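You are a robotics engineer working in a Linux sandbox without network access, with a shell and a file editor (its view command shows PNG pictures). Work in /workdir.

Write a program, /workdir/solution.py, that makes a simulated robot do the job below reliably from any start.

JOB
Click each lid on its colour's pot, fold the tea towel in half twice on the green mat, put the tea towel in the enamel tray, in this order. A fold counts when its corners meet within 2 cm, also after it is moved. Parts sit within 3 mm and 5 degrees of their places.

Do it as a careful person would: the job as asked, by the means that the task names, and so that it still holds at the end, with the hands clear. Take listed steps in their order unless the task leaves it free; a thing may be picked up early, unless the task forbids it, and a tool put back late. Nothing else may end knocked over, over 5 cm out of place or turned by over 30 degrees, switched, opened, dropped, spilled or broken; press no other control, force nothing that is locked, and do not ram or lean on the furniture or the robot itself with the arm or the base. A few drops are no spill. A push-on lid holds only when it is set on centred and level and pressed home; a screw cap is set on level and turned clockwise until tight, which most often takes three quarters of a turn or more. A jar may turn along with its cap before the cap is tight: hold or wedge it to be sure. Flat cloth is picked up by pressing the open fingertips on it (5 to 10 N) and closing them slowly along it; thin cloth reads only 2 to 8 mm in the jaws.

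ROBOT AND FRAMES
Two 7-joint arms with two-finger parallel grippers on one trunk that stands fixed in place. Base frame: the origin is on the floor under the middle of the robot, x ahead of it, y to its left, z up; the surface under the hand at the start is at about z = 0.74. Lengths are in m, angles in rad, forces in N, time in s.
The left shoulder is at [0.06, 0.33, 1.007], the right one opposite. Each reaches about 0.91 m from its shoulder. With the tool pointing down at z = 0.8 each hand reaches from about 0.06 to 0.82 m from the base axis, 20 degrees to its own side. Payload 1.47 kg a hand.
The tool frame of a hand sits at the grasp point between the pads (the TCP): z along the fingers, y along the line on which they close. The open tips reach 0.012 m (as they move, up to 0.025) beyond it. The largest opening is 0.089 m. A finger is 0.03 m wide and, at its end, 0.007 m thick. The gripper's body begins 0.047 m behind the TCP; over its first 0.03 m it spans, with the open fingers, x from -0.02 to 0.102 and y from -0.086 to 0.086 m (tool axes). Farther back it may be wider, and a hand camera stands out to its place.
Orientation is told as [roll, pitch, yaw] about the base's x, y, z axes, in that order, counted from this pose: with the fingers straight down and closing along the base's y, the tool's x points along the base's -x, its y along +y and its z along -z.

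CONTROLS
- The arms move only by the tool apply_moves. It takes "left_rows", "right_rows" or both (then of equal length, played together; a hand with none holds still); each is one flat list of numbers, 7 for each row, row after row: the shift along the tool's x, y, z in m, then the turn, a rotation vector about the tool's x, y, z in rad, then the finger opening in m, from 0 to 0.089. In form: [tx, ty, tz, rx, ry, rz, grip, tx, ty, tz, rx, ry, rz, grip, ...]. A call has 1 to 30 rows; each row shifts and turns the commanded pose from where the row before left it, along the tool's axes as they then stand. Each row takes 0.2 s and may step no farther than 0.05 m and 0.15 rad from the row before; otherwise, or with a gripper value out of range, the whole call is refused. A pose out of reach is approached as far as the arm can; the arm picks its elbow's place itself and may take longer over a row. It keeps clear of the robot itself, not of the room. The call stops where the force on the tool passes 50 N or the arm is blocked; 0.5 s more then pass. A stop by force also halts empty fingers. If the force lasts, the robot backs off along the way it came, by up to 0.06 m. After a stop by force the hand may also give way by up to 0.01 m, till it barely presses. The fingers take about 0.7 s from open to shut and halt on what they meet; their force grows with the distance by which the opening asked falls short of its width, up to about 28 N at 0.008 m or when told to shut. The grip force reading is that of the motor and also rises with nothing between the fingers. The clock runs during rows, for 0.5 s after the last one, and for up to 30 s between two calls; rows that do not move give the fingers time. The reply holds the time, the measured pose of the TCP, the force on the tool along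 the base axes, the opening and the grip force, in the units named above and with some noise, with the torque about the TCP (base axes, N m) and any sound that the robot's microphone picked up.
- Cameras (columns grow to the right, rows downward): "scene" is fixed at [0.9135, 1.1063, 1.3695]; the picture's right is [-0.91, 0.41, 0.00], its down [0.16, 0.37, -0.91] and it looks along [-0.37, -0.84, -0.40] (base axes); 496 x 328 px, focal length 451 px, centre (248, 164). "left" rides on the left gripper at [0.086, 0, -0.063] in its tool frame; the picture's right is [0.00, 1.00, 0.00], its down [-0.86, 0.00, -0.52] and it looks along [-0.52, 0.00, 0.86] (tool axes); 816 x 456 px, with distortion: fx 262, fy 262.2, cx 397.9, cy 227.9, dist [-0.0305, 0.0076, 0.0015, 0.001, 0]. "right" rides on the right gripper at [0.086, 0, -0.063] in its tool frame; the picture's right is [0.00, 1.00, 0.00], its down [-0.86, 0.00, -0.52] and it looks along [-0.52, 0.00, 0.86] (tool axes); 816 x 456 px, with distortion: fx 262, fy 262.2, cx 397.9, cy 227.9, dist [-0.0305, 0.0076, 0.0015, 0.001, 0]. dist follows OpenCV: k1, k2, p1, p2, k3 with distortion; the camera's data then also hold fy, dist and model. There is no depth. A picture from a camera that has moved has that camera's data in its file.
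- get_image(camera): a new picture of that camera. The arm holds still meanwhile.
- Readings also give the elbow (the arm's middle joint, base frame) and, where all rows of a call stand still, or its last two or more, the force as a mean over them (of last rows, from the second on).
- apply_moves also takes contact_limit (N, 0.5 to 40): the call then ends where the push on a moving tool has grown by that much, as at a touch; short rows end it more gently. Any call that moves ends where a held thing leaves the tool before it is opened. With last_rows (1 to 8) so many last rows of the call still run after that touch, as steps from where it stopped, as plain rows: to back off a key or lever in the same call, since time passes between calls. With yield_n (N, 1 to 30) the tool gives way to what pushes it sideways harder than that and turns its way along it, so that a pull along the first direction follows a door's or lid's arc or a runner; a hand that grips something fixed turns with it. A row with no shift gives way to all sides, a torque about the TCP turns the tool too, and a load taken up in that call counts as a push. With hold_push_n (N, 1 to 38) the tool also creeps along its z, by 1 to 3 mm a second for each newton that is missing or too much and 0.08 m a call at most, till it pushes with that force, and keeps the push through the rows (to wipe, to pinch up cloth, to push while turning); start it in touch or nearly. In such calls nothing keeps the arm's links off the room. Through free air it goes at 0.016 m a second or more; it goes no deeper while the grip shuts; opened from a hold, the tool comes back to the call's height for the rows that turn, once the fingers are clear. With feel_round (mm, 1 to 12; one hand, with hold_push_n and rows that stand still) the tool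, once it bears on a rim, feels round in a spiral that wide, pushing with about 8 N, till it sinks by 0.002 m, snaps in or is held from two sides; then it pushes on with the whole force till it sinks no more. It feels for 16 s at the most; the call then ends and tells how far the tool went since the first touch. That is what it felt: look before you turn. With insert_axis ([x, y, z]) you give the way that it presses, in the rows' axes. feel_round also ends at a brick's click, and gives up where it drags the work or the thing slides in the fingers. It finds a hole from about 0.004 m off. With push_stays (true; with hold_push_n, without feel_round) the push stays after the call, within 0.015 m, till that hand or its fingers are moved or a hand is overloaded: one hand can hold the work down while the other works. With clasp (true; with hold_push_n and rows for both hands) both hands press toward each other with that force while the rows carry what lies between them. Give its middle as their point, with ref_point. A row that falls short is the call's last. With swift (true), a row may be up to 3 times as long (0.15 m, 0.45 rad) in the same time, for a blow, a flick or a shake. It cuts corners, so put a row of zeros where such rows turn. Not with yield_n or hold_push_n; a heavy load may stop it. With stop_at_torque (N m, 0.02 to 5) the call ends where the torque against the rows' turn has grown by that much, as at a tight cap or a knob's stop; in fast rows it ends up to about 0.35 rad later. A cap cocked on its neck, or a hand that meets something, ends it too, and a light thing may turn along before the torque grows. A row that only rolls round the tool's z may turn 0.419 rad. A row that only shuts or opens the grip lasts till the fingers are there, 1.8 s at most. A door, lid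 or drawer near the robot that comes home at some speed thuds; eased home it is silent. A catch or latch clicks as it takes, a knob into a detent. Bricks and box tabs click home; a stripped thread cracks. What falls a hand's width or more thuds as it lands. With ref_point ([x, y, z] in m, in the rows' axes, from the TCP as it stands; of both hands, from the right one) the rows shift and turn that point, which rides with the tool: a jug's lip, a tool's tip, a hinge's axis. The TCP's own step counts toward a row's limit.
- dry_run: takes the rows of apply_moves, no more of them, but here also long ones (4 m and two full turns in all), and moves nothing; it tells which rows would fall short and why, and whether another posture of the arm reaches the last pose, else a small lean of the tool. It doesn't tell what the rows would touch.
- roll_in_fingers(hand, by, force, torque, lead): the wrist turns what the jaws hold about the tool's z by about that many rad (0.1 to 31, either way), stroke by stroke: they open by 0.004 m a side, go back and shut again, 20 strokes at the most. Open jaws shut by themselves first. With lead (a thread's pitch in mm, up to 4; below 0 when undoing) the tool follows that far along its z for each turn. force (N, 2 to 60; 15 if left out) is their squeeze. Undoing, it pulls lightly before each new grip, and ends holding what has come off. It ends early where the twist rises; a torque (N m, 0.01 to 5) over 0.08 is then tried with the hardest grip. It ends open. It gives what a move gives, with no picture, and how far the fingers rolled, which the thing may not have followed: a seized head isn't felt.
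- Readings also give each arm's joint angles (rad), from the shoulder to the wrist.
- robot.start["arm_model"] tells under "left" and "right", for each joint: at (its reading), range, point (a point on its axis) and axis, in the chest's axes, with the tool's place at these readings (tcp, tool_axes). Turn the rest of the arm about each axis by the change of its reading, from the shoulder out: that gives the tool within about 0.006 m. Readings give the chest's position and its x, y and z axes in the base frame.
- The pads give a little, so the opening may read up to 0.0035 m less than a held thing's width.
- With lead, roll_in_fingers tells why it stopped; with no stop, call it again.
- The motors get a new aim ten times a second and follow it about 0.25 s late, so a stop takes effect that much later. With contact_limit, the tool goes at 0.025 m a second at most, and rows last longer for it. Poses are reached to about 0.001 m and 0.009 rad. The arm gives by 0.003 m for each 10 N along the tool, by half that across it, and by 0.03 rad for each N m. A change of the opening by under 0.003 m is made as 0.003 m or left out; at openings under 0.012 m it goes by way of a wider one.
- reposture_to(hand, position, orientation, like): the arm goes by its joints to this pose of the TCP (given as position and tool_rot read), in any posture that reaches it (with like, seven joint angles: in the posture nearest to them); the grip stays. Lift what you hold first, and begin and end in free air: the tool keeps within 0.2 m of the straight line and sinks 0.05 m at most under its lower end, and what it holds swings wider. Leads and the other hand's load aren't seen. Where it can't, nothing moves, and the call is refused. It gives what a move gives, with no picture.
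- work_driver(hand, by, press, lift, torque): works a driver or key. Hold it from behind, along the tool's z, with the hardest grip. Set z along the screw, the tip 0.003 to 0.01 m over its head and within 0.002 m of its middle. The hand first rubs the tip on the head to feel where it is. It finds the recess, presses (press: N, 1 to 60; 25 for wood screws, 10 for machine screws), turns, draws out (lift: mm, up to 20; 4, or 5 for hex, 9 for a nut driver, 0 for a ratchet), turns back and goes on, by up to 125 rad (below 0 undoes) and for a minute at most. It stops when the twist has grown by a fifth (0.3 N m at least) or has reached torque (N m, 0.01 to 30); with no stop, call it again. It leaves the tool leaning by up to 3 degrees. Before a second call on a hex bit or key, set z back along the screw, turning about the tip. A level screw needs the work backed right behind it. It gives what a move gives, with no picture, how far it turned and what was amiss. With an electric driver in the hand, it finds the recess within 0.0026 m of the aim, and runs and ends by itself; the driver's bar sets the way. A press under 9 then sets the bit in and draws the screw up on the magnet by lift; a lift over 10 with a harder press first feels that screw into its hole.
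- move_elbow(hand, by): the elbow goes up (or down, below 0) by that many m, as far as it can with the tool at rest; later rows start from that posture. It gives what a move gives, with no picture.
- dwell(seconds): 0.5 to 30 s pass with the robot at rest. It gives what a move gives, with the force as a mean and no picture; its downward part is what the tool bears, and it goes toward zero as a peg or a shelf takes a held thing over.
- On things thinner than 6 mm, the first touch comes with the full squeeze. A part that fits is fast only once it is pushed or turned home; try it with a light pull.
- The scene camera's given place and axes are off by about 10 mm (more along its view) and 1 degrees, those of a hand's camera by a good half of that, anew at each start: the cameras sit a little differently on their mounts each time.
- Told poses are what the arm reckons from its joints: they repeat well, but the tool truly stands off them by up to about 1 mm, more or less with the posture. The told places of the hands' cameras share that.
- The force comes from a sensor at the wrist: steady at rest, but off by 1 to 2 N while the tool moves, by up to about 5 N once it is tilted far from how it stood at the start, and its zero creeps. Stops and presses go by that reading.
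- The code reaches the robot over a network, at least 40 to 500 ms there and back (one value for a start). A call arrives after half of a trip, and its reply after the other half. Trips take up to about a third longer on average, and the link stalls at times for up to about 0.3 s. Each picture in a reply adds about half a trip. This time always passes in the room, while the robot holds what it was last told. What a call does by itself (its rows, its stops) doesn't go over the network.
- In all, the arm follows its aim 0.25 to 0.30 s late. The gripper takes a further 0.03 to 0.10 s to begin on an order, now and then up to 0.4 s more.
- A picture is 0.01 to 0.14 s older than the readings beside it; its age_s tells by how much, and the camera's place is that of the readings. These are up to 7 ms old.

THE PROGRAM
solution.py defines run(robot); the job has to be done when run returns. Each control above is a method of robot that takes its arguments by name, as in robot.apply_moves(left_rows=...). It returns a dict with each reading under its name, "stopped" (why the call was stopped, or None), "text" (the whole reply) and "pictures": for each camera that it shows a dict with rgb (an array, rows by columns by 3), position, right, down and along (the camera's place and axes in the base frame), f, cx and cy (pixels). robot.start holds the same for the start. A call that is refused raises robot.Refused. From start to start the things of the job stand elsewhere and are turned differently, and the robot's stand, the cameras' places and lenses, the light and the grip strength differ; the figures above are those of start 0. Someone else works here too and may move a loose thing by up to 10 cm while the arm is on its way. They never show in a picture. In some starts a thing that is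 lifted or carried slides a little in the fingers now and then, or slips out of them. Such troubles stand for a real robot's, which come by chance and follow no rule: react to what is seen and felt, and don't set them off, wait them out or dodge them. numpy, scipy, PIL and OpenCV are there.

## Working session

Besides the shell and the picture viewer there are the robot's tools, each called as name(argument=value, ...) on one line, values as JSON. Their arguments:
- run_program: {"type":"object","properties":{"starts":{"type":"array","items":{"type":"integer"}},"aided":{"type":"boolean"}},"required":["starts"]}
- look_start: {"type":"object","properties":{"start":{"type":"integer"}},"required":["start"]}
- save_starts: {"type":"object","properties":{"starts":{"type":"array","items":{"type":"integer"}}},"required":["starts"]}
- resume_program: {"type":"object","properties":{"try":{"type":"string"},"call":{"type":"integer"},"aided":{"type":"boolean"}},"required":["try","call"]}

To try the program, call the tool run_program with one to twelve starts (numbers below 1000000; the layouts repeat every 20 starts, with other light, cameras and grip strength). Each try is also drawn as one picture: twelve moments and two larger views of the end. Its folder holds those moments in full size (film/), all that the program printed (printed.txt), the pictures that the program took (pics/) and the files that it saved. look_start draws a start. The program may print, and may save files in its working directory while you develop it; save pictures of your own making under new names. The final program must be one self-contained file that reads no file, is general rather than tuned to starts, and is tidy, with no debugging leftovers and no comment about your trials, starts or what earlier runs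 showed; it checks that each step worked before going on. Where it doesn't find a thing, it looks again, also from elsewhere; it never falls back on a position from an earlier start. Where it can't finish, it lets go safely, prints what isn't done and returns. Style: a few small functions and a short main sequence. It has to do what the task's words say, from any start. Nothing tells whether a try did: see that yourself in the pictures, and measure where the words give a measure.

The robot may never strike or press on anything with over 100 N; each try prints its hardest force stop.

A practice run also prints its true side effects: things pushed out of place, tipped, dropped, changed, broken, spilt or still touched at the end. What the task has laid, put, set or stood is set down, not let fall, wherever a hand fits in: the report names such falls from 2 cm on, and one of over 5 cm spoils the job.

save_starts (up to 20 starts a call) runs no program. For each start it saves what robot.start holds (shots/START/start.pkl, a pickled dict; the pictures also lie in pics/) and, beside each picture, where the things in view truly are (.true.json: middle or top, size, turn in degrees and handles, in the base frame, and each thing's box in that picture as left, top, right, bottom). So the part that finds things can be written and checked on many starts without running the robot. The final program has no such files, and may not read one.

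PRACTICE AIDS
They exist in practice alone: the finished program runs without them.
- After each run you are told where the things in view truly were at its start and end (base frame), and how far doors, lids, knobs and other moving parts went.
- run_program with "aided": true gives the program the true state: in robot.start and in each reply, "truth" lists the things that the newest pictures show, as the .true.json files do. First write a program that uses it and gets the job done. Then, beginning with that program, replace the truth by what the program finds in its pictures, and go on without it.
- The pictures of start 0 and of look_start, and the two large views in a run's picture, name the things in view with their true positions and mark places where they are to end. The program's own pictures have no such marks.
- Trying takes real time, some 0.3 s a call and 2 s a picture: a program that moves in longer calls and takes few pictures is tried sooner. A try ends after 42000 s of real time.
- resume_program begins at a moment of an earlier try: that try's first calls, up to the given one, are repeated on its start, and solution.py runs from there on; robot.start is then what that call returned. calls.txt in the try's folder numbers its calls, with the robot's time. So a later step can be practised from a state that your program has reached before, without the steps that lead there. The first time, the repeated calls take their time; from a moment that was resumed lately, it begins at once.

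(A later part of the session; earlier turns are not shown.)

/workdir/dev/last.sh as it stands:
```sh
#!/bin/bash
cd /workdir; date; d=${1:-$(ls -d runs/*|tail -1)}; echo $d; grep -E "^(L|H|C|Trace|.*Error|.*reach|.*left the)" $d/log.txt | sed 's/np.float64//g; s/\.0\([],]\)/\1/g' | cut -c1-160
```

```bash
cd /workdir; for s in 129 127; do echo == $s; grep -E "^(L|UNF|Trace|.*Error)" runs/067_start$s/log.txt | sed 's/np.int64//g' | cut -c1-190; done
```

```text
== 129
L FLAT 0.4383 [320, 314, 316, 318, 318, 318, 317, 316, 316, 318, 317, 318, 318, 318, 318, 318, 318, 316, 314, 314, 314]
L STRIP 0.4419 [158, 157, 158, 158, 160, 159, 158, 158, 158, 158, 158, 158, 158, 160, 160, 159, 158, 160, 160, 160, 160]
L W [453, -263] way 1.5707114105556057 order [(2), (1), (3), (0)] along [234, 229, -200, -207] side [-75, -71, -79, -72] z [1, 1, 3, 4]
L shut back [-195, -195, 170, 180] side [-82, -74, -73, -65] below [29, 29, 28, 25] max 375 at [371, -69] gaps [0.0062, 0.0055]
L origin [ 0.49      -0.2492718]
L lifted back [-37, -46, 33, 43] side [-109, -92, -77, -71] below [189, 189, 189, 189] max 91 at [363, -233] gaps [0.0055, 0.0055]
L 0 plant  hang back [-28, -29, 19, 18] side [-90, -66, -62, -48] below [213, 213, 200, 213] max 62 at [388, -247] gaps [0.0055, 0.0055]
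L 0 plant  touch back [-19, -21, 17, 17] side [-93, -68, -65, -53] below [217, 223, 200, 214] max 54 at [391, -258] gaps [0.0055, 0.0055]
L 0 plant  pre back [68, 82, 130, 137] side [-101, -77, -78, -68] below [120, 120, 117, 115] max 77 at [389, -198] gaps [0.0055, 0.0055]
L 0 plant  MID lat 0 back [67, 82, 128, 136] side [-102, -79, -80, -71] below [120, 120, 117, 115] max 76 at [388, -167] gaps [0.0055, 0.0055]
L 0 plant  DOWN back [93, 107, 154, 162] side [-102, -79, -80, -71] below [42, 42, 39, 36] max 76 at [388, -167] gaps [0.0055, 0.0055]
L 1 slant  hang back [-18, -15, 18, 25] side [-85, -54, -57, -47] below [213, 213, 203, 213] max 57 at [405, -213] gaps [0.0055, 0.0055]
L 1 slant  touch back [-18, -11, 41, 44] side [-103, -73, -75, -60] below [182, 182, 182, 182] max 75 at [387, -187] gaps [0.0055, 0.0055]
L 1 slant  pre back [64, 80, 128, 131] side [-104, -77, -82, -74] below [120, 120, 115, 114] max 74 at [387, -137] gaps [0.0055, 0.0055]
L 1 slant  MID lat 0 back [66, 81, 128, 132] side [-103, -76, -80, -73] below [119, 119, 114, 113] max 73 at [386, -108] gaps [0.0055, 0.0055]
L 1 slant  DOWN back [91, 107, 153, 158] side [-104, -77, -81, -74] below [42, 42, 37, 36] max 74 at [386, -107] gaps [0.0055, 0.0055]
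L 2 plant steer hang back [-15, -15, 28, 7] side [-100, -68, -70, -61] below [208, 208, 197, 208] max 54 at [389, -217] gaps [0.0055, 0.0055]
L 2 plant steer touch back [-19, -15, 16, 9] side [-103, -70, -72, -64] below [211, 219, 198, 213] max 49 at [387, -234] gaps [0.0055, 0.0055]
L 2 plant steer pre back [67, 83, 124, 133] side [-104, -75, -80, -73] below [120, 120, 114, 120] max 73 at [387, -176] gaps [0.0055, 0.0055]
L 2 plant steer MID lat -13 back [70, 84, 126, 134] side [-101, -71, -73, -66] below [120, 120, 114, 120] max 73 at [375, -149] gaps [0.0055, 0.0055]
L 2 plant steer DOWN back [93, 108, 150, 158] side [-101, -72, -74, -68] below [43, 43, 37, 43] max 73 at [376, -146] gaps [0.0055, 0.0055]
L 3 slant steer hang back [-13, -10, 24, 25] side [-88, -55, -59, -50] below [214, 214, 201, 214] max 54 at [402, -219] gaps [0.0055, 0.0055]
L 3 slant steer touch back [-19, -7, 37, 46] side [-103, -73, -75, -68] below [182, 182, 182, 182] max 74 at [387, -186] gaps [0.0055, 0.0055]
L 3 slant steer pre back [64, 81, 123, 132] side [-106, -77, -81, -75] below [120, 120, 113, 118] max 75 at [383, -136] gaps [0.0055, 0.0055]
L 3 slant steer MID lat -13 back [67, 82, 125, 133] side [-103, -74, -75, -69] below [120, 120, 113, 118] max 74 at [374, -109] gaps [0.0055, 0.0055]
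L 3 slant steer DOWN back [92, 107, 150, 158] side [-102, -72, -75, -69] below [43, 43, 37, 41] max 74 at [374, -108] gaps [0.0055, 0.0055]
L 4 plant ff hang back [-10, -11, 27, 10] side [-104, -72, -71, -64] below [208, 208, 197, 208] max 51 at [387, -221] gaps [0.0055, 0.0055]
L 4 plant ff touch back [-15, -15, 19, 13] side [-105, -72, -72, -65] below [211, 219, 197, 213] max 49 at [385, -238] gaps [0.0055, 0.0055]
L 4 plant ff pre back [69, 83, 126, 135] side [-103, -72, -77, -70] below [119, 119, 112, 119] max 74 at [374, -180] gaps [0.0055, 0.0055]
L 4 plant ff MID lat -13 back [65, 79, 122, 131] side [-105, -74, -79, -73] below [121, 121, 114, 121] max 73 at [371, -146] gaps [0.0055, 0.0055]
L 4 plant ff DOWN back [90, 104, 147, 156] side [-105, -74, -79, -74] below [42, 42, 34, 42] max 73 at [371, -145] gaps [0.0055, 0.0055]
L 5 slant ff hang back [-16, -14, 24, 12] side [-89, -56, -61, -53] below [214, 214, 200, 214] max 51 at [401, -216] gaps [0.0055, 0.0055]
L 5 slant ff touch back [-16, -6, 40, 46] side [-106, -75, -77, -70] below [182, 182, 182, 182] max 72 at [384, -188] gaps [0.0055, 0.0055]
L 5 slant ff pre back [66, 80, 126, 132] side [-104, -74, -78, -74] below [120, 120, 113, 120] max 72 at [372, -139] gaps [0.0055, 0.0055]
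L 5 slant ff MID lat -13 back [63, 78, 124, 129] side [-105, -75, -79, -75] below [120, 120, 114, 120] max 72 at [371, -105] gaps [0.0055, 0.0055]
L 5 slant ff DOWN back [88, 103, 148, 154] side [-106, -76, -80, -77] below [42, 42, 34, 41] max 72 at [371, -104] gaps [0.0055, 0.0055]
L 6 slant knock hang back [4, -1, 32, 34] side [-87, -54, -60, -51] below [215, 215, 199, 212] max 47 at [403, -236] gaps [0.0055, 0.0055]
L 6 slant knock touch back [-20, -7, 37, 45] side [-104, -74, -78, -73] below [181, 181, 181, 181] max 72 at [386, -184] gaps [0.0055, 0.0055]
L 6 slant knock pre back [66, 81, 124, 131] side [-106, -77, -82, -77] below [120, 120, 114, 119] max 71 at [384, -138] gaps [0.0055, 0.0055]
L 6 slant knock over back [66, 81, 124, 132] side [-106, -77, -81, -77] below [120, 120, 114, 119] max 72 at [384, -93] gaps [0.0055, 0.0055]
L 6 slant knock up back [-30, -35, 52, 7] side [-112, -82, -77, -73] below [201, 201, 186, 201] max 90 at [365, -144] gaps [0.0055, 0.0055]
L 6 slant knock MID lat -12 back [58, 63, 136, 113] side [-109, -79, -71, -72] below [120, 119, 120, 120] max 87 at [369, -123] gaps [0.0055, 0.0055]
L 6 slant knock DOWN back [82, 88, 151, 138] side [-108, -78, -75, -73] below [43, 43, 36, 43] max 77 at [370, -120] gaps [0.0055, 0.0055]
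L 7 plant knock hang back [-17, -19, 22, 21] side [-105, -73, -73, -63] below [207, 207, 197, 207] max 57 at [385, -215] gaps [0.0055, 0.0055]
L 7 plant knock touch back [-21, -16, 15, 13] side [-104, -73, -73, -64] below [211, 219, 198, 209] max 53 at [385, -231] gaps [0.0055, 0.0055]
L 7 plant knock pre back [66, 81, 124, 131] side [-106, -77, -79, -72] below [119, 119, 116, 116] max 73 at [384, -173] gaps [0.0055, 0.0055]
L 7 plant knock over back [60, 76, 119, 126] side [-108, -80, -82, -76] below [121, 121, 117, 118] max 73 at [382, -122] gaps [0.0055, 0.0055]
L 7 plant knock up back [-38, -29, 24, 27] side [-109, -79, -81, -72] below [202, 202, 193, 202] max 75 at [366, -135] gaps [0.0055, 0.0055]
L 7 plant knock MID lat -14 back [58, 70, 125, 121] side [-107, -79, -75, -72] below [119, 119, 118, 118] max 74 at [368, -129] gaps [0.0055, 0.0055]
L 7 plant knock DOWN back [85, 97, 151, 148] side [-107, -79, -75, -73] below [43, 43, 41, 42] max 73 at [368, -128] gaps [0.0055, 0.0055]
L 8 slant ff hang back [-8, -6, 27, 29] side [-90, -57, -61, -50] below [215, 215, 201, 211] max 55 at [400, -224] gaps [0.0055, 0.0055]
L 8 slant ff touch back [-21, -10, 39, 41] side [-106, -77, -79, -73] below [182, 182, 182, 182] max 70 at [384, -183] gaps [0.0055, 0.0055]
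L 8 slant ff pre back [67, 81, 130, 133] side [-105, -77, -78, -74] below [120, 120, 117, 118] max 73 at [371, -139] gaps [0.0051, 0.0055]
L 8 slant ff MID lat -13 back [63, 77, 125, 128] side [-107, -78, -80, -76] below [120, 120, 117, 118] max 72 at [369, -106] gaps [0.0051, 0.0055]
L 8 slant ff DOWN back [89, 103, 151, 155] side [-107, -79, -80, -77] below [43, 43, 39, 41] max 73 at [369, -105] gaps [0.0055, 0.0055]
L 9 plant ff hang back [-16, -17, 23, 7] side [-103, -71, -72, -66] below [207, 207, 198, 207] max 51 at [388, -216] gaps [0.0051, 0.0055]
L 9 plant ff touch back [-15, -15, 18, 11] side [-103, -71, -73, -64] below [213, 218, 198, 212] max 47 at [387, -237] gaps [0.0051, 0.0055]
L 9 plant ff pre back [68, 80, 126, 132] side [-104, -73, -77, -71] below [120, 120, 115, 119] max 72 at [372, -178] gaps [0.0051, 0.0055]
L 9 plant ff MID lat -13 back [65, 79, 124, 131] side [-106, -75, -80, -74] below [120, 120, 115, 119] max 73 at [370, -145] gaps [0.0051, 0.0055]
L 9 plant ff DOWN back [91, 105, 149, 156] side [-107, -76, -81, -76] below [43, 43, 38, 42] max 72 at [370, -144] gaps [0.0055, 0.0055]
L released back [90, 104, 148, 155] side [-106, -75, -80, -75] below [87, 87, 81, 86] max 72 at [370, -144] gaps [0.0285, 0.0277]
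L packet along [-34, -20, 24, 31] side [-22, 9, 4, 9] z [1, 1, 7, 2] max 72 at [392, -178] gap 0.0889
L tray (array([0.64886605, 0.17089007]), array([-0.00119436,  0.99999929])) [0.6517442 0.1707282]
L pressed along [-34, -20, 24, 31] side [-22, 9, 4, 9] z [1, 1, 6, 2] max 72 at [392, -178] gap 0.0846
L SLID [89, -33] along [-34, -20, 23, 31] side [-23, 8, 6, 9] z [1, 1, 4, 2] max 72 at [472, -208] gap 0.0854
L off along [-34, -20, 23, 31] side [-23, 8, 6, 8] z [1, 1, 4, 2] max 72 at [472, -208] gap 0.0846
L along [6.123234e-17 1.000000e+00]
L lean [ 1.20000000e-01 -1.46957616e-17]
L shut along [-29, -16, 11, 36] side [-24, 7, 8, 8] z [1, 1, 15, 2] max 72 at [478, -194] gap 0.0074
L LOW [99, -36] along [-36, -14, 12, 37] side [-17, 7, 11, -2] z [1, 1, 14, 2] max 75 at [531, -194] gap 0.0051
L lift along [-31, -13, 7, 36] side [-25, 3, 16, 7] z [1, 1, 16, 7] max 74 at [559, -139] gap 0.0035
L in along [8, 15, -25, 2] side [-31, 2, 18, 12] z [14, 19, 24, 24] max 60 at [570, 49] gap 0.0035
L down along [8, 14, -25, 3] side [-30, 2, 15, 12] z [14, 19, 23, 23] max 58 at [570, 62] gap 0.0035
L OFF along [7, 12, -22, 3] side [-28, 6, 11, 10] z [14, 20, 23, 26] max 49 at [568, 38] gap 0.064
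== 127
L FLAT 0.439 [314, 315, 318, 316, 316, 316, 316, 316, 316, 318, 318, 318, 318, 319, 325, 324, 324, 322, 321, 318, 318]
L STRIP 0.4406 [162, 160, 158, 158, 160, 160, 160, 160, 160, 160, 162, 162, 162, 161, 158, 158, 158, 159, 158, 158, 156]
L W [504, -168] way 1.5696527240472191 order [(3), (0), (1), (2)] along [230, 236, -202, -204] side [-76, -74, -69, -76] z [2, 1, 6, 8]
L shut back [-199, -206, 173, 175] side [-72, -70, -61, -68] below [28, 28, 23, 21] max 381 at [432, 30] gaps [0.0115, 0.0057]
L STRIP 0.4314 [160, 160, 160, 160, 162, 162, 162, 162, 160, 161, 160, 160, 162, 162, 160, 162, 160, 160, 145, 77, 75]
L W [510, -169] way 1.516846286376151 order [(3), (0), (1), (2)] along [223, 229, -204, -205] side [-91, -89, -59, -65] z [2, 1, 7, 8]
L shut back [-196, -203, 172, 174] side [-83, -81, -65, -70] below [29, 29, 24, 23] max 377 at [428, 27] gaps [0.0132, 0.0071]
L STRIP 0.4327 [164, 163, 162, 160, 162, 160, 161, 162, 162, 163, 162, 160, 162, 162, 164, 162, 160, 160, 159, 160, 159]
L W [507, -169] way 1.592962782349605 order [(3), (0), (1), (2)] along [226, 232, -201, -202] side [-75, -73, -68, -74] z [2, 1, 6, 8]
L shut back [-197, -203, 176, 178] side [-76, -75, -59, -64] below [27, 28, 23, 21] max 381 at [431, 28] gaps [0.0132, 0.0057]
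L origin [ 0.50663764 -0.21      ]
L lifted back [-74, -80, 30, 33] side [-66, -65, -71, -76] below [187, 188, 188, 188] max 114 at [440, -130] gaps [0.0128, 0.0057]
L 0 plant  hang back [-50, -50, 10, 11] side [-41, -37, -54, -59] below [216, 217, 206, 206] max 66 at [465, -172] gaps [0.0128, 0.0057]
L 0 plant  touch back [-51, -52, 4, 6] side [-43, -34, -58, -64] below [225, 226, 205, 205] max 69 at [463, -180] gaps [0.0128, 0.0057]
L 0 plant  pre back [96, 108, 126, 127] side [-34, -33, -71, -77] below [115, 119, 102, 102] max 55 at [474, -149] gaps [0.0128, 0.0057]
L 0 plant  MID lat 0 back [107, 142, 123, 124] side [-29, -44, -72, -77] below [120, 120, 106, 104] max 53 at [477, -131] gaps [0.0128, 0.0057]
L 0 plant  DOWN back [133, 169, 148, 149] side [-29, -45, -72, -76] below [43, 43, 27, 24] max 53 at [477, -131] gaps [0.0128, 0.0057]
L 1 slant  hang back [-26, -9, 9, 9] side [-9, 4, -42, -46] below [214, 242, 208, 209] max 62 at [498, -192] gaps [0.0128, 0.0057]
L 1 slant  touch back [13, 36, 55, 60] side [-29, -4, -56, -64] below [180, 180, 174, 172] max 65 at [477, -178] gaps [0.0128, 0.0057]
L 1 slant  pre back [105, 141, 125, 127] side [-31, -8, -68, -74] below [120, 120, 107, 104] max 69 at [476, -167] gaps [0.0128, 0.0057]
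L 1 slant  MID lat 0 back [109, 148, 128, 129] side [-31, -7, -69, -75] below [120, 120, 107, 105] max 72 at [475, -164] gaps [0.0128, 0.0057]
L 1 slant  DOWN back [134, 173, 151, 152] side [-32, -9, -71, -76] below [42, 42, 27, 24] max 72 at [475, -163] gaps [0.0128, 0.0057]
L 2 plant steer hang back [-31, -7, 10, 11] side [-38, -23, -60, -67] below [209, 217, 203, 204] max 51 at [468, -186] gaps [0.0128, 0.0057]
L 2 plant steer touch back [-36, -13, 12, 12] side [-42, -25, -64, -72] below [207, 219, 201, 202] max 57 at [464, -193] gaps [0.0128, 0.0057]
L 2 plant steer pre back [98, 132, 126, 128] side [-32, -30, -76, -81] below [120, 120, 111, 109] max 58 at [474, -176] gaps [0.0128, 0.0057]
L 2 plant steer MID lat 30 back [92, 147, 101, 101] side [-51, -66, -94, -98] below [119, 119, 106, 104] max 58 at [484, -153] gaps [0.0128, 0.0057]
L 2 plant steer DOWN back [117, 172, 128, 130] side [-52, -66, -94, -98] below [42, 42, 27, 24] max 57 at [483, -153] gaps [0.0128, 0.0057]
L 3 slant steer hang back [-28, 24, 11, 9] side [-7, -22, -42, -48] below [211, 242, 207, 208] max 62 at [500, -191] gaps [0.0128, 0.0057]
L 3 slant steer touch back [8, 78, 42, 46] side [-32, -25, -63, -69] below [180, 181, 172, 168] max 70 at [474, -172] gaps [0.0128, 0.0057]
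L 3 slant steer pre back [87, 154, 111, 113] side [-30, -32, -65, -70] below [120, 120, 103, 100] max 67 at [477, -167] gaps [0.0128, 0.0057]
L 3 slant steer MID lat 30 back [74, 137, 87, 88] side [-50, -68, -89, -94] below [119, 119, 101, 98] max 66 at [485, -154] gaps [0.0128, 0.0057]
L 3 slant steer DOWN back [100, 162, 113, 114] side [-51, -69, -91, -95] below [43, 43, 25, 22] max 65 at [485, -154] gaps [0.0128, 0.0057]
L 4 plant ff hang back [-33, 31, 10, 11] side [-35, -35, -62, -68] below [206, 228, 201, 203] max 68 at [471, -183] gaps [0.0128, 0.0057]
L 4 plant ff touch back [-39, 20, 5, 5] side [-40, -36, -65, -72] below [204, 231, 200, 202] max 65 at [466, -191] gaps [0.0128, 0.0057]
L 4 plant ff pre back [75, 153, 118, 125] side [-48, -62, -85, -88] below [120, 120, 119, 116] max 79 at [488, -170] gaps [0.0128, 0.0057]
L 4 plant ff MID lat 30 back [83, 161, 127, 132] side [-45, -56, -80, -83] below [119, 119, 118, 115] max 79 at [490, -163] gaps [0.0128, 0.0057]
L 4 plant ff DOWN back [111, 189, 158, 163] side [-46, -55, -79, -82] below [42, 42, 42, 39] max 79 at [489, -164] gaps [0.0128, 0.0057]
L 5 slant ff hang back [-23, 29, 9, 8] side [-7, -15, -43, -47] below [208, 242, 207, 208] max 63 at [499, -196] gaps [0.0128, 0.0057]
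L 5 slant ff touch back [8, 78, 47, 50] side [-39, -13, -66, -72] below [178, 181, 181, 181] max 75 at [467, -173] gaps [0.0128, 0.0057]
L 5 slant ff pre back [79, 143, 101, 102] side [-49, -54, -87, -92] below [120, 118, 109, 107] max 64 at [486, -161] gaps [0.0128, 0.0057]
L 5 slant ff MID lat 30 back [80, 144, 102, 103] side [-49, -54, -87, -92] below [120, 118, 109, 107] max 64 at [486, -161] gaps [0.0128, 0.0057]
L 5 slant ff DOWN back [106, 171, 130, 131] side [-49, -53, -85, -90] below [41, 39, 26, 24] max 65 at [486, -161] gaps [0.0128, 0.0057]
L 6 slant knock hang back [-26, 27, 7, 8] side [-8, -5, -44, -47] below [206, 241, 207, 208] max 64 at [499, -193] gaps [0.0128, 0.0057]
L 6 slant knock touch back [7, 75, 44, 52] side [-34, -9, -66, -69] below [178, 182, 182, 182] max 73 at [472, -172] gaps [0.0128, 0.0057]
L 6 slant knock pre back [88, 151, 120, 125] side [-33, -18, -69, -72] below [120, 120, 115, 111] max 65 at [474, -168] gaps [0.0128, 0.0057]
L 6 slant knock over back [99, 160, 127, 131] side [-33, -22, -72, -76] below [120, 120, 114, 110] max 62 at [473, -155] gaps [0.0128, 0.0057]
L 6 slant knock up back [-13, 51, 22, 26] side [-42, -45, -77, -83] below [200, 202, 191, 194] max 64 at [493, -147] gaps [0.0128, 0.0057]
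L 6 slant knock MID lat 30 back [96, 157, 124, 129] side [-42, -45, -77, -79] below [120, 120, 109, 105] max 61 at [494, -147] gaps [0.0128, 0.0057]
L 6 slant knock DOWN back [122, 183, 150, 154] side [-42, -45, -76, -78] below [42, 41, 28, 25] max 61 at [494, -147] gaps [0.0128, 0.0057]
L 7 plant knock hang back [-37, 21, 10, 11] side [-39, -13, -66, -71] below [204, 230, 202, 202] max 69 at [468, -181] gaps [0.0128, 0.0057]
L 7 plant knock touch back [-38, 15, 12, 14] side [-39, -12, -67, -72] below [204, 231, 201, 201] max 67 at [467, -186] gaps [0.0128, 0.0057]
L 7 plant knock pre back [85, 157, 131, 135] side [-33, -12, -70, -76] below [120, 120, 119, 119] max 75 at [473, -170] gaps [0.0128, 0.0057]
L 7 plant knock over back [92, 158, 129, 132] side [-31, -19, -72, -77] below [120, 120, 118, 118] max 67 at [475, -145] gaps [0.0128, 0.0057]
L 7 plant knock up back [-19, 52, 25, 29] side [-39, -33, -76, -81] below [200, 202, 191, 194] max 71 at [497, -134] gaps [0.0128, 0.0057]
L 7 plant knock MID lat 30 back [91, 156, 127, 132] side [-37, -34, -74, -78] below [120, 120, 117, 114] max 65 at [499, -134] gaps [0.0128, 0.0057]
L 7 plant knock DOWN back [117, 181, 154, 159] side [-38, -34, -74, -77] below [42, 42, 38, 35] max 64 at [498, -135] gaps [0.0128, 0.0057]
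L 8 slant ff hang back [-32, 16, 1, 2] side [-8, -3, -43, -47] below [206, 242, 207, 208] max 60 at [499, -188] gaps [0.0128, 0.0057]
L 8 slant ff touch back [4, 71, 40, 44] side [-34, -5, -68, -73] below [177, 181, 181, 181] max 73 at [472, -168] gaps [0.0128, 0.0057]
L 8 slant ff pre back [82, 145, 104, 107] side [-45, -43, -89, -92] below [120, 120, 117, 115] max 63 at [490, -158] gaps [0.0128, 0.0057]
L 8 slant ff MID lat 30 back [83, 146, 105, 109] side [-45, -43, -89, -92] below [120, 120, 117, 115] max 63 at [490, -158] gaps [0.0128, 0.0057]
L 8 slant ff DOWN back [109, 172, 133, 138] side [-45, -43, -88, -91] below [43, 43, 40, 38] max 63 at [490, -158] gaps [0.0128, 0.0057]
L 9 plant ff hang back [-32, 27, 11, 11] side [-41, -8, -68, -74] below [202, 231, 201, 201] max 74 at [465, -187] gaps [0.0128, 0.0057]
L 9 plant ff touch back [-38, 19, 15, 14] side [-37, -9, -65, -71] below [204, 232, 201, 201] max 69 at [469, -189] gaps [0.0128, 0.0057]
L 9 plant ff pre back [76, 150, 115, 116] side [-46, -39, -83, -89] below [120, 120, 119, 120] max 74 at [490, -167] gaps [0.0128, 0.0057]
L 9 plant ff MID lat 30 back [82, 155, 121, 122] side [-44, -36, -81, -86] below [119, 119, 118, 119] max 73 at [490, -166] gaps [0.0128, 0.0057]
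L 9 plant ff DOWN back [107, 180, 148, 149] side [-46, -39, -81, -86] below [42, 42, 39, 40] max 73 at [490, -166] gaps [0.0128, 0.0057]
L released back [108, 180, 148, 149] side [-45, -38, -80, -85] below [87, 87, 84, 85] max 72 at [490, -167] gaps [0.0279, 0.0275]
L packet along [-38, 34, 2, 3] side [17, 24, -18, -23] z [1, 1, 4, 3] max 72 at [473, -205] gap 0.0888
L tray (array([0.70064867, 0.31967572]), array([0.00157804, 0.99999875])) [0.70004639 0.31867534]
L pressed along [-38, 34, 2, 3] side [17, 24, -18, -23] z [1, 1, 4, 3] max 72 at [473, -205] gap 0.0848
L SLID [75, 54] along [-37, 32, 2, 4] side [15, 22, -17, -21] z [1, 1, 5, 7] max 68 at [540, -156] gap 0.0857
L off along [-37, 32, 2, 4] side [15, 22, -17, -21] z [1, 1, 5, 6] max 68 at [540, -156] gap 0.0848
L along [6.123234e-17 1.000000e+00]
L lean [ 0. -0.]
L shut along [-31, 33, 0, -1] side [14, 20, -15, -17] z [1, 1, 13, 13] max 64 at [542, -142] gap 0.0076
L LOW [83, 60] along [-26, 37, -3, -7] side [15, 16, -15, -18] z [1, 4, 16, 14] max 63 at [598, -60] gap 0.0036
L lift along [-26, 35, -2, -6] side [15, 19, -15, -18] z [1, 9, 12, 11] max 62 at [613, 12] gap 0.0036
L in along [38, 13, -23, -27] side [8, 22, -14, -18] z [14, 25, 21, 20] max 70 at [614, 221] gap 0.0036
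L down along [37, 15, -24, -26] side [1, 19, -7, -12] z [14, 25, 20, 20] max 65 at [605, 237] gap 0.0036
L OFF along [35, 14, -23, -26] side [0, 20, -8, -12] z [14, 25, 20, 21] max 63 at [601, 228] gap 0.064
```

```bash
cd /workdir; for s in 121 125; do echo == $s; grep -E "^(L|UNF|Trace|.*Error)" runs/067_start$s/log.txt | sed 's/np.int64//g' | cut -c1-190; done
```

```text
== 121
L FLAT 0.437 [318, 317, 318, 317, 316, 316, 316, 316, 317, 316, 318, 318, 318, 316, 316, 316, 316, 316, 314, 316, 312]
L STRIP 0.4405 [159, 160, 160, 160, 160, 160, 160, 160, 160, 160, 160, 160, 162, 160, 161, 164, 164, 162, 162, 160, 158]
L W [451, -214] way 1.56941626074425 order [(3), (0), (1), (2)] along [229, 234, -203, -204] side [-73, -73, -72, -77] z [15, 1, 5, 7]
L shut back [-195, -200, 171, 172] side [-73, -73, -68, -73] below [14, 28, 24, 22] max 372 at [377, -19] gaps [0.0063, 0.0057]
L origin [ 0.49 -0.21]
L lifted back [-60, -63, 24, 30] side [-77, -76, -72, -76] below [178, 189, 186, 189] max 93 at [393, -166] gaps [0.0063, 0.0057]
L 0 plant  hang back [-43, -38, 3, 3] side [-65, -66, -63, -70] below [214, 220, 200, 200] max 48 at [415, -192] gaps [0.0063, 0.0057]
L 0 plant  touch back [-42, -36, 2, 4] side [-64, -65, -62, -68] below [219, 225, 201, 202] max 49 at [420, -195] gaps [0.0063, 0.0057]
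L 0 plant  pre back [118, 126, 111, 112] side [-64, -76, -73, -78] below [120, 120, 96, 94] max 30 at [426, -189] gaps [0.0063, 0.0057]
L 0 plant  MID lat 0 back [118, 126, 111, 112] side [-64, -76, -73, -78] below [120, 120, 96, 94] max 30 at [426, -189] gaps [0.0063, 0.0057]
L 0 plant  DOWN back [144, 152, 137, 138] side [-64, -76, -73, -78] below [42, 42, 18, 16] max 30 at [426, -189] gaps [0.0063, 0.0057]
L 1 slant  hang back [-10, -4, 19, 20] side [-57, -62, -58, -64] below [218, 222, 202, 200] max 35 at [433, -190] gaps [0.0063, 0.0057]
L 1 slant  touch back [16, 20, 59, 63] side [-65, -74, -66, -73] below [175, 181, 175, 175] max 48 at [425, -181] gaps [0.0063, 0.0057]
L 1 slant  pre back [100, 123, 116, 117] side [-65, -77, -70, -76] below [120, 120, 99, 97] max 31 at [425, -156] gaps [0.0063, 0.0057]
L 1 slant  MID lat 0 back [101, 134, 117, 117] side [-65, -74, -70, -76] below [120, 120, 99, 97] max 34 at [425, -149] gaps [0.0063, 0.0057]
L 1 slant  DOWN back [128, 161, 143, 143] side [-65, -75, -71, -76] below [42, 42, 21, 19] max 34 at [425, -149] gaps [0.0063, 0.0057]
L 2 plant steer hang back [-29, -24, 8, 6] side [-39, -44, -51, -57] below [218, 225, 204, 203] max 42 at [452, -183] gaps [0.0063, 0.0057]
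L 2 plant steer touch back [-24, -21, 5, 4] side [-54, -57, -60, -65] below [217, 230, 203, 202] max 38 at [436, -206] gaps [0.0063, 0.0057]
L 2 plant steer pre back [105, 96, 116, 115] side [-67, -71, -68, -74] below [119, 120, 91, 88] max 37 at [423, -185] gaps [0.0063, 0.0057]
L 2 plant steer MID lat 2 back [105, 96, 115, 114] side [-69, -73, -71, -77] below [118, 119, 90, 87] max 37 at [423, -169] gaps [0.0063, 0.0057]
L 2 plant steer DOWN back [132, 123, 141, 140] side [-69, -73, -71, -77] below [41, 42, 12, 10] max 36 at [423, -169] gaps [0.0063, 0.0057]
L 3 slant steer hang back [-17, -24, 12, 11] side [-53, -57, -56, -63] below [211, 220, 203, 202] max 40 at [438, -181] gaps [0.0063, 0.0057]
L 3 slant steer touch back [6, -7, 49, 53] side [-65, -67, -69, -74] below [176, 182, 179, 182] max 60 at [425, -172] gaps [0.0063, 0.0057]
L 3 slant steer pre back [110, 99, 116, 118] side [-67, -71, -67, -71] below [118, 120, 92, 89] max 36 at [422, -149] gaps [0.0063, 0.0057]
L 3 slant steer MID lat 0 back [108, 97, 113, 115] side [-69, -72, -69, -74] below [118, 120, 92, 89] max 36 at [421, -130] gaps [0.0063, 0.0057]
L 3 slant steer DOWN back [134, 122, 138, 139] side [-69, -72, -69, -74] below [40, 42, 13, 11] max 35 at [421, -130] gaps [0.0063, 0.0057]
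L 4 plant ff hang back [-26, -19, 12, 11] side [-38, -41, -52, -57] below [219, 225, 204, 203] max 45 at [452, -187] gaps [0.0063, 0.0057]
L 4 plant ff touch back [-27, -26, 3, 2] side [-53, -55, -60, -65] below [218, 230, 203, 202] max 41 at [437, -202] gaps [0.0063, 0.0057]
L 4 plant ff pre back [110, 99, 113, 112] side [-66, -71, -68, -73] below [118, 120, 91, 89] max 34 at [426, -185] gaps [0.0063, 0.0057]
L 4 plant ff MID lat 2 back [113, 102, 116, 115] side [-67, -71, -68, -74] below [118, 120, 92, 90] max 33 at [425, -178] gaps [0.0063, 0.0057]
L 4 plant ff DOWN back [136, 125, 139, 138] side [-69, -73, -71, -76] below [40, 42, 14, 12] max 33 at [424, -175] gaps [0.0063, 0.0057]
L 5 slant ff hang back [-26, -29, 5, 5] side [-61, -66, -65, -71] below [214, 224, 200, 200] max 42 at [429, -175] gaps [0.0063, 0.0057]
L 5 slant ff touch back [10, 2, 55, 58] side [-62, -69, -67, -71] below [176, 181, 179, 181] max 56 at [427, -175] gaps [0.0063, 0.0057]
L 5 slant ff pre back [115, 120, 113, 115] side [-63, -77, -68, -72] below [120, 120, 94, 91] max 30 at [430, -159] gaps [0.0063, 0.0057]
L 5 slant ff MID lat 2 back [116, 121, 114, 116] side [-62, -76, -67, -71] below [120, 120, 94, 91] max 30 at [430, -159] gaps [0.0063, 0.0057]
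L 5 slant ff DOWN back [141, 146, 139, 141] side [-62, -76, -68, -71] below [42, 42, 16, 14] max 29 at [430, -159] gaps [0.0063, 0.0057]
L 6 slant knock hang back [-25, -26, 10, 11] side [-54, -59, -61, -66] below [214, 221, 201, 201] max 43 at [436, -174] gaps [0.0063, 0.0057]
L 6 slant knock touch back [1, -4, 48, 51] side [-62, -69, -69, -75] below [176, 182, 177, 179] max 55 at [428, -167] gaps [0.0063, 0.0057]
L 6 slant knock pre back [101, 114, 117, 118] side [-64, -75, -69, -73] below [120, 120, 98, 95] max 32 at [425, -138] gaps [0.0063, 0.0057]
L 6 slant knock over back [101, 114, 116, 117] side [-66, -77, -71, -75] below [119, 119, 97, 94] max 31 at [424, -111] gaps [0.0063, 0.0057]
L 6 slant knock up back [-25, -12, 28, 29] side [-65, -78, -66, -73] below [197, 202, 196, 195] max 55 at [427, -110] gaps [0.0063, 0.0057]
L 6 slant knock MID lat 1 back [71, 84, 105, 109] side [-65, -77, -67, -72] below [120, 120, 95, 92] max 48 at [427, -110] gaps [0.0063, 0.0057]
L 6 slant knock DOWN back [97, 110, 125, 129] side [-63, -76, -65, -69] below [42, 42, 15, 12] max 44 at [428, -110] gaps [0.0063, 0.0057]
L 7 plant knock hang back [-21, -15, 17, 15] side [-40, -46, -54, -59] below [218, 225, 203, 202] max 44 at [450, -192] gaps [0.0063, 0.0057]
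L 7 plant knock touch back [-22, -22, 8, 7] side [-53, -59, -59, -66] below [216, 230, 202, 201] max 42 at [437, -207] gaps [0.0063, 0.0057]
L 7 plant knock pre back [111, 101, 115, 115] side [-64, -71, -66, -72] below [117, 119, 91, 89] max 33 at [425, -191] gaps [0.0063, 0.0057]
L 7 plant knock over back [109, 99, 114, 113] side [-67, -74, -69, -75] below [118, 120, 92, 90] max 33 at [423, -163] gaps [0.0063, 0.0057]
L 7 plant knock up back [24, 15, 48, 51] side [-67, -76, -68, -74] below [200, 202, 188, 188] max 39 at [425, -159] gaps [0.0063, 0.0057]
L 7 plant knock MID lat 1 back [109, 101, 123, 126] side [-66, -75, -64, -68] below [119, 120, 94, 92] max 38 at [426, -153] gaps [0.0063, 0.0057]
L 7 plant knock DOWN back [129, 120, 138, 140] side [-69, -78, -69, -73] below [42, 43, 15, 12] max 37 at [422, -147] gaps [0.0063, 0.0057]
L 8 slant ff hang back [-10, -12, 20, 21] side [-59, -67, -64, -71] below [217, 223, 199, 199] max 41 at [431, -191] gaps [0.0063, 0.0057]
L 8 slant ff touch back [19, 11, 54, 58] side [-65, -73, -67, -72] below [180, 182, 177, 178] max 47 at [425, -185] gaps [0.0063, 0.0057]
L 8 slant ff pre back [103, 96, 115, 117] side [-68, -78, -68, -73] below [119, 120, 92, 89] max 38 at [424, -157] gaps [0.0063, 0.0057]
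L 8 slant ff MID lat 2 back [103, 96, 115, 116] side [-68, -77, -68, -72] below [119, 120, 92, 89] max 37 at [424, -136] gaps [0.0063, 0.0057]
L 8 slant ff DOWN back [128, 121, 138, 139] side [-68, -77, -69, -72] below [41, 42, 14, 11] max 36 at [424, -136] gaps [0.0063, 0.0057]
L 9 plant ff hang back [-22, -18, 15, 14] side [-40, -44, -51, -57] below [218, 225, 203, 202] max 43 at [449, -190] gaps [0.0063, 0.0057]
L 9 plant ff touch back [-23, -25, 5, 5] side [-54, -58, -59, -66] below [217, 230, 202, 201] max 42 at [436, -207] gaps [0.0063, 0.0057]
L 9 plant ff pre back [108, 99, 115, 115] side [-64, -71, -65, -70] below [118, 120, 91, 89] max 35 at [427, -186] gaps [0.0063, 0.0057]
L 9 plant ff MID lat 2 back [109, 100, 116, 116] side [-66, -73, -67, -72] below [118, 120, 92, 89] max 35 at [426, -174] gaps [0.0063, 0.0057]
L 9 plant ff DOWN back [133, 123, 138, 137] side [-67, -74, -68, -73] below [40, 42, 14, 12] max 33 at [425, -173] gaps [0.0063, 0.0057]
L released back [134, 124, 139, 137] side [-67, -74, -68, -73] below [86, 88, 59, 58] max 33 at [425, -173] gaps [0.0285, 0.0276]
L packet along [1, -9, 6, 4] side [4, -4, 3, -3] z [3, 1, 30, 31] max 33 at [422, -172] gap 0.0888
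L tray (array([0.64747143, 0.27066695]), array([-0.00566342,  0.99998396])) [0.64855178 0.26977246]
L pressed along [1, -9, 6, 4] side [4, -4, 3, -3] z [3, 1, 30, 31] max 33 at [422, -172] gap 0.0849
L SLID [74, 14] along [1, -8, 5, 3] side [3, -5, 3, -2] z [3, 1, 31, 32] max 34 at [484, -161] gap 0.0855
L off along [1, -8, 5, 3] side [3, -5, 3, -2] z [3, 1, 31, 32] max 34 at [484, -161] gap 0.0849
L along [6.123234e-17 1.000000e+00]
L lean [ 0. -0.]
L shut along [3, -6, 7, -4] side [3, -5, 5, -3] z [3, 1, 34, 29] max 37 at [484, -157] gap 0.0117
L LOW [86, 16] along [6, -1, 4, -8] side [1, -7, 5, -1] z [5, 1, 34, 27] max 35 at [532, -115] gap 0.0111
L lift along [5, -1, 2, -8] side [3, -7, 6, -2] z [5, 1, 33, 26] max 35 at [565, -46] gap 0.0111
L in along [15, 23, -11, -27] side [3, 1, 7, -12] z [16, 38, 33, 20] max 55 at [582, 147] gap 0.0111
L down along [13, 14, -10, -18] side [8, -2, 6, -11] z [23, 34, 36, 21] max 36 at [582, 138] gap 0.0111
L OFF along [13, 13, -9, -15] side [8, -3, 5, -12] z [26, 34, 38, 22] max 35 at [582, 136] gap 0.0639
== 125
L FLAT 0.4362 [312, 313, 314, 313, 315, 316, 314, 314, 314, 312, 314, 314, 314, 316, 314, 314, 316, 314, 314, 314, 314]
L STRIP 0.44 [162, 162, 160, 159, 160, 160, 160, 160, 159, 160, 160, 162, 162, 162, 160, 160, 159, 160, 160, 162, 160]
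L W [451, -162] way 1.5746483381011078 order [(3), (0), (2), (1)] along [228, 231, -203, -206] side [-73, -72, -77, -73] z [11, 1, 5, 5]
L shut back [-196, -199, 173, 176] side [-73, -71, -68, -64] below [19, 29, 25, 26] max 375 at [378, 34] gaps [0.0112, 0.005]
L STRIP 0.4311 [162, 161, 159, 158, 160, 160, 160, 160, 160, 160, 158, 158, 158, 160, 162, 162, 160, 160, 162, 160, 159]
L W [454, -159] way 1.5875741416074383 order [(3), (0), (2), (1)] along [224, 226, -202, -204] side [-74, -73, -74, -70] z [11, 1, 5, 5]
L shut back [-196, -198, 170, 172] side [-76, -75, -70, -67] below [19, 29, 26, 26] max 370 at [377, 36] gaps [0.0047, 0.0058]
L origin [ 0.49 -0.21]
L lifted back [-66, -66, 24, 25] side [-84, -84, -77, -75] below [181, 190, 189, 190] max 92 at [389, -132] gaps [0.0047, 0.0058]
L 0 plant  hang back [-26, -12, -16, -5] side [-94, -122, -108, -98] below [236, 230, 197, 208] max 43 at [392, -210] gaps [0.0047, 0.0047]
L 0 plant  touch back [-20, -9, -13, 0] side [-95, -124, -108, -98] below [224, 218, 186, 196] max 41 at [394, -217] gaps [0.0047, 0.0047]
L 0 plant  pre back [111, 141, 121, 123] side [-102, -109, -101, -87] below [120, 117, 118, 115] max 31 at [387, -207] gaps [0.0047, 0.0047]
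L 0 plant  MID lat 0 back [112, 142, 122, 124] side [-103, -110, -102, -88] below [120, 117, 118, 115] max 31 at [387, -207] gaps [0.0047, 0.0047]
L 0 plant  DOWN back [135, 165, 146, 148] side [-104, -111, -104, -91] below [42, 39, 40, 36] max 31 at [386, -204] gaps [0.0047, 0.0047]
L 1 slant  hang back [-28, -14, -15, -9] side [-99, -123, -92, -87] below [228, 224, 197, 202] max 42 at [391, -195] gaps [0.0047, 0.0047]
L 1 slant  touch back [22, 51, 25, 29] side [-97, -113, -88, -87] below [182, 179, 178, 174] max 36 at [392, -187] gaps [0.0047, 0.0047]
L 1 slant  pre back [108, 135, 119, 118] side [-101, -118, -104, -91] below [120, 114, 116, 113] max 32 at [389, -182] gaps [0.0047, 0.0047]
L 1 slant  MID lat 0 back [107, 134, 117, 116] side [-101, -118, -104, -91] below [120, 115, 117, 114] max 32 at [389, -182] gaps [0.0047, 0.0047]
L 1 slant  DOWN back [134, 160, 145, 143] side [-101, -118, -105, -92] below [42, 39, 40, 36] max 31 at [389, -182] gaps [0.0047, 0.0047]
L 2 plant steer hang back [-35, -19, -19, -12] side [-97, -123, -90, -86] below [230, 225, 199, 203] max 44 at [393, -200] gaps [0.0047, 0.0047]
L 2 plant steer touch back [8, 28, 6, 11] side [-94, -118, -89, -84] below [197, 194, 186, 186] max 39 at [396, -200] gaps [0.0047, 0.0047]
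L 2 plant steer pre back [116, 135, 114, 118] side [-96, -118, -106, -91] below [120, 117, 117, 111] max 32 at [394, -199] gaps [0.0047, 0.0047]
L 2 plant steer MID lat -8 back [115, 135, 114, 116] side [-88, -110, -98, -85] below [120, 115, 117, 113] max 31 at [394, -199] gaps [0.0047, 0.0047]
L 2 plant steer DOWN back [143, 164, 144, 144] side [-87, -108, -98, -87] below [41, 38, 39, 30] max 30 at [394, -199] gaps [0.0047, 0.0047]
L 3 slant steer hang back [-26, -11, -11, -3] side [-99, -126, -93, -88] below [221, 216, 190, 195] max 44 at [391, -202] gaps [0.0047, 0.0047]
L 3 slant steer touch back [12, 51, 25, 32] side [-95, -113, -90, -86] below [182, 175, 175, 173] max 44 at [395, -177] gaps [0.0047, 0.0047]
L 3 slant steer pre back [109, 133, 113, 115] side [-98, -119, -98, -89] below [120, 117, 115, 108] max 36 at [392, -178] gaps [0.0047, 0.0047]
L 3 slant steer MID lat -15 back [110, 137, 116, 116] side [-84, -103, -83, -75] below [120, 116, 114, 108] max 36 at [391, -180] gaps [0.0047, 0.0047]
L 3 slant steer DOWN back [137, 164, 147, 145] side [-84, -103, -85, -77] below [42, 41, 37, 29] max 34 at [391, -180] gaps [0.0047, 0.0047]
L 4 plant ff hang back [-24, -10, -11, -3] side [-99, -126, -93, -89] below [223, 219, 193, 197] max 44 at [391, -216] gaps [0.0047, 0.0047]
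L 4 plant ff touch back [9, 30, 9, 11] side [-91, -116, -99, -88] below [198, 198, 186, 184] max 37 at [399, -200] gaps [0.0047, 0.0047]
L 4 plant ff pre back [116, 136, 114, 111] side [-82, -106, -95, -85] below [120, 120, 117, 117] max 33 at [397, -200] gaps [0.0047, 0.0047]
L 4 plant ff MID lat -11 back [116, 136, 114, 111] side [-81, -105, -94, -84] below [120, 120, 117, 117] max 33 at [397, -200] gaps [0.0047, 0.0047]
L 4 plant ff DOWN back [143, 163, 141, 137] side [-81, -105, -93, -84] below [42, 41, 39, 38] max 34 at [397, -200] gaps [0.0047, 0.0047]
L 5 slant ff hang back [-17, -6, -8, -4] side [-98, -128, -96, -90] below [220, 215, 187, 192] max 44 at [393, -214] gaps [0.0047, 0.0047]
L 5 slant ff touch back [6, 34, 16, 11] side [-98, -119, -98, -84] below [182, 181, 179, 177] max 42 at [391, -170] gaps [0.0047, 0.0047]
L 5 slant ff pre back [113, 141, 119, 115] side [-88, -109, -95, -77] below [120, 119, 117, 117] max 41 at [390, -170] gaps [0.0047, 0.0047]
L 5 slant ff MID lat -11 back [113, 141, 119, 115] side [-89, -110, -96, -78] below [120, 119, 117, 117] max 41 at [390, -170] gaps [0.0047, 0.0047]
L 5 slant ff DOWN back [140, 167, 145, 142] side [-88, -108, -95, -77] below [42, 41, 39, 39] max 40 at [390, -170] gaps [0.0047, 0.0047]
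L 6 slant knock hang back [-17, -10, -9, -10] side [-96, -127, -97, -89] below [220, 216, 188, 192] max 45 at [393, -212] gaps [0.0047, 0.0047]
L 6 slant knock touch back [-5, 32, 8, 7] side [-98, -120, -90, -82] below [182, 180, 181, 180] max 45 at [392, -161] gaps [0.0047, 0.0047]
L 6 slant knock pre back [107, 140, 117, 115] side [-99, -121, -96, -85] below [121, 118, 119, 118] max 44 at [391, -159] gaps [0.0047, 0.0047]
L 6 slant knock over back [116, 141, 118, 115] side [-100, -121, -96, -84] below [120, 117, 117, 117] max 45 at [390, -154] gaps [0.0047, 0.0047]
L 6 slant knock up back [25, 52, 27, 29] side [-82, -108, -88, -78] below [202, 202, 188, 187] max 41 at [387, -167] gaps [0.0047, 0.0047]
L 6 slant knock MID lat -20 back [116, 143, 117, 116] side [-86, -110, -88, -78] below [121, 118, 116, 115] max 42 at [384, -164] gaps [0.0047, 0.0047]
L 6 slant knock DOWN back [142, 167, 143, 143] side [-85, -110, -88, -77] below [41, 39, 38, 36] max 41 at [384, -164] gaps [0.0047, 0.0047]
L 7 plant knock hang back [-16, -6, -5, -7] side [-96, -128, -93, -92] below [225, 219, 193, 194] max 43 at [394, -223] gaps [0.0047, 0.0047]
L 7 plant knock touch back [-2, 16, 9, -4] side [-93, -118, -88, -84] below [198, 198, 190, 189] max 40 at [397, -190] gaps [0.0047, 0.0047]
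L 7 plant knock pre back [117, 133, 120, 114] side [-95, -121, -92, -87] below [120, 116, 111, 113] max 39 at [395, -189] gaps [0.0047, 0.0047]
L 7 plant knock over back [129, 138, 121, 118] side [-95, -120, -94, -88] below [120, 116, 114, 113] max 38 at [395, -186] gaps [0.0047, 0.0047]
L 7 plant knock up back [30, 45, 20, 23] side [-81, -109, -87, -80] below [202, 202, 190, 191] max 38 at [392, -196] gaps [0.0047, 0.0047]
L 7 plant knock MID lat -16 back [126, 140, 115, 114] side [-84, -110, -87, -79] below [119, 116, 111, 112] max 41 at [390, -195] gaps [0.0047, 0.0047]
L 7 plant knock DOWN back [151, 164, 141, 140] side [-83, -109, -86, -78] below [43, 41, 35, 36] max 40 at [390, -194] gaps [0.0047, 0.0047]
L 8 slant ff hang back [-15, -5, -4, -6] side [-101, -131, -98, -94] below [222, 217, 189, 191] max 45 at [389, -215] gaps [0.0047, 0.0047]
L 8 slant ff touch back [0, 22, 2, 5] side [-100, -127, -90, -82] below [182, 178, 179, 180] max 48 at [390, -165] gaps [0.0047, 0.0047]
L 8 slant ff pre back [115, 141, 120, 120] side [-91, -115, -93, -83] below [120, 117, 114, 117] max 38 at [388, -164] gaps [0.0047, 0.0047]
L 8 slant ff MID lat -11 back [115, 141, 120, 120] side [-90, -114, -92, -82] below [120, 117, 114, 117] max 38 at [388, -164] gaps [0.0047, 0.0047]
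L 8 slant ff DOWN back [141, 167, 147, 146] side [-90, -114, -92, -82] below [42, 39, 34, 39] max 38 at [388, -164] gaps [0.0047, 0.0047]
L 9 plant ff hang back [-12, -1, -1, -6] side [-95, -127, -97, -92] below [225, 219, 192, 192] max 44 at [394, -228] gaps [0.0047, 0.0047]
L 9 plant ff touch back [0, 42, 21, 15] side [-92, -108, -92, -86] below [197, 197, 185, 184] max 45 at [398, -192] gaps [0.0047, 0.0047]
L 9 plant ff pre back [102, 137, 115, 111] side [-84, -102, -88, -78] below [120, 113, 114, 118] max 40 at [395, -188] gaps [0.0047, 0.0047]
L 9 plant ff MID lat -11 back [103, 137, 115, 111] side [-83, -101, -87, -77] below [120, 113, 114, 118] max 39 at [395, -189] gaps [0.0047, 0.0047]
L 9 plant ff DOWN back [128, 163, 140, 137] side [-83, -101, -88, -78] below [42, 37, 35, 40] max 40 at [395, -188] gaps [0.0047, 0.0047]
L released back [127, 162, 139, 136] side [-83, -101, -88, -78] below [86, 82, 79, 84] max 40 at [395, -188] gaps [0.0281, 0.0281]
L packet along [-14, 21, -2, -5] side [5, -13, 0, 10] z [1, 5, 8, 3] max 40 at [390, -202] gap 0.0889
L tray (array([0.59856058, 0.32186615]), array([-0.00189156,  0.99999821])) [0.59930256 0.32255065]
L pressed along [-14, 21, -1, -5] side [5, -13, 0, 10] z [1, 3, 11, 4] max 39 at [390, -202] gap 0.085
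L SLID [65, 55] along [-7, 19, -5, -8] side [1, -14, 3, 11] z [1, 6, 9, 4] max 36 at [446, -154] gap 0.0857
L off along [-7, 18, -5, -8] side [1, -14, 3, 11] z [1, 6, 8, 4] max 35 at [446, -154] gap 0.085
L along [0.06004358 0.99819576]
L lean [ 0. -0.]
L shut along [2, 19, -10, -10] side [-5, -13, 6, 11] z [1, 6, 7, 7] max 38 at [453, -145] gap 0.0115
L LOW [65, 66] along [10, 18, -15, -13] side [-6, -16, 10, 12] z [1, 8, 14, 8] max 42 at [499, -76] gap 0.0112
L lift along [29, 38, -71, 5] side [-12, -22, 20, 12] z [1, 5, 6, 7] max 117 at [506, -56] gap 0.0112
L in along [41, 54, -70, -24] side [-11, -13, -3, 27] z [1, 4, 19, 60] max 125 at [548, 164] gap 0.0112
L down along [41, 57, -74, -23] side [-10, -11, -5, 25] z [1, 5, 20, 55] max 132 at [550, 172] gap 0.0112
L OFF along [39, 62, -51, -48] side [-11, -8, -10, 29] z [1, 1, 20, 34] max 121 at [550, 162] gap 0.0641
```

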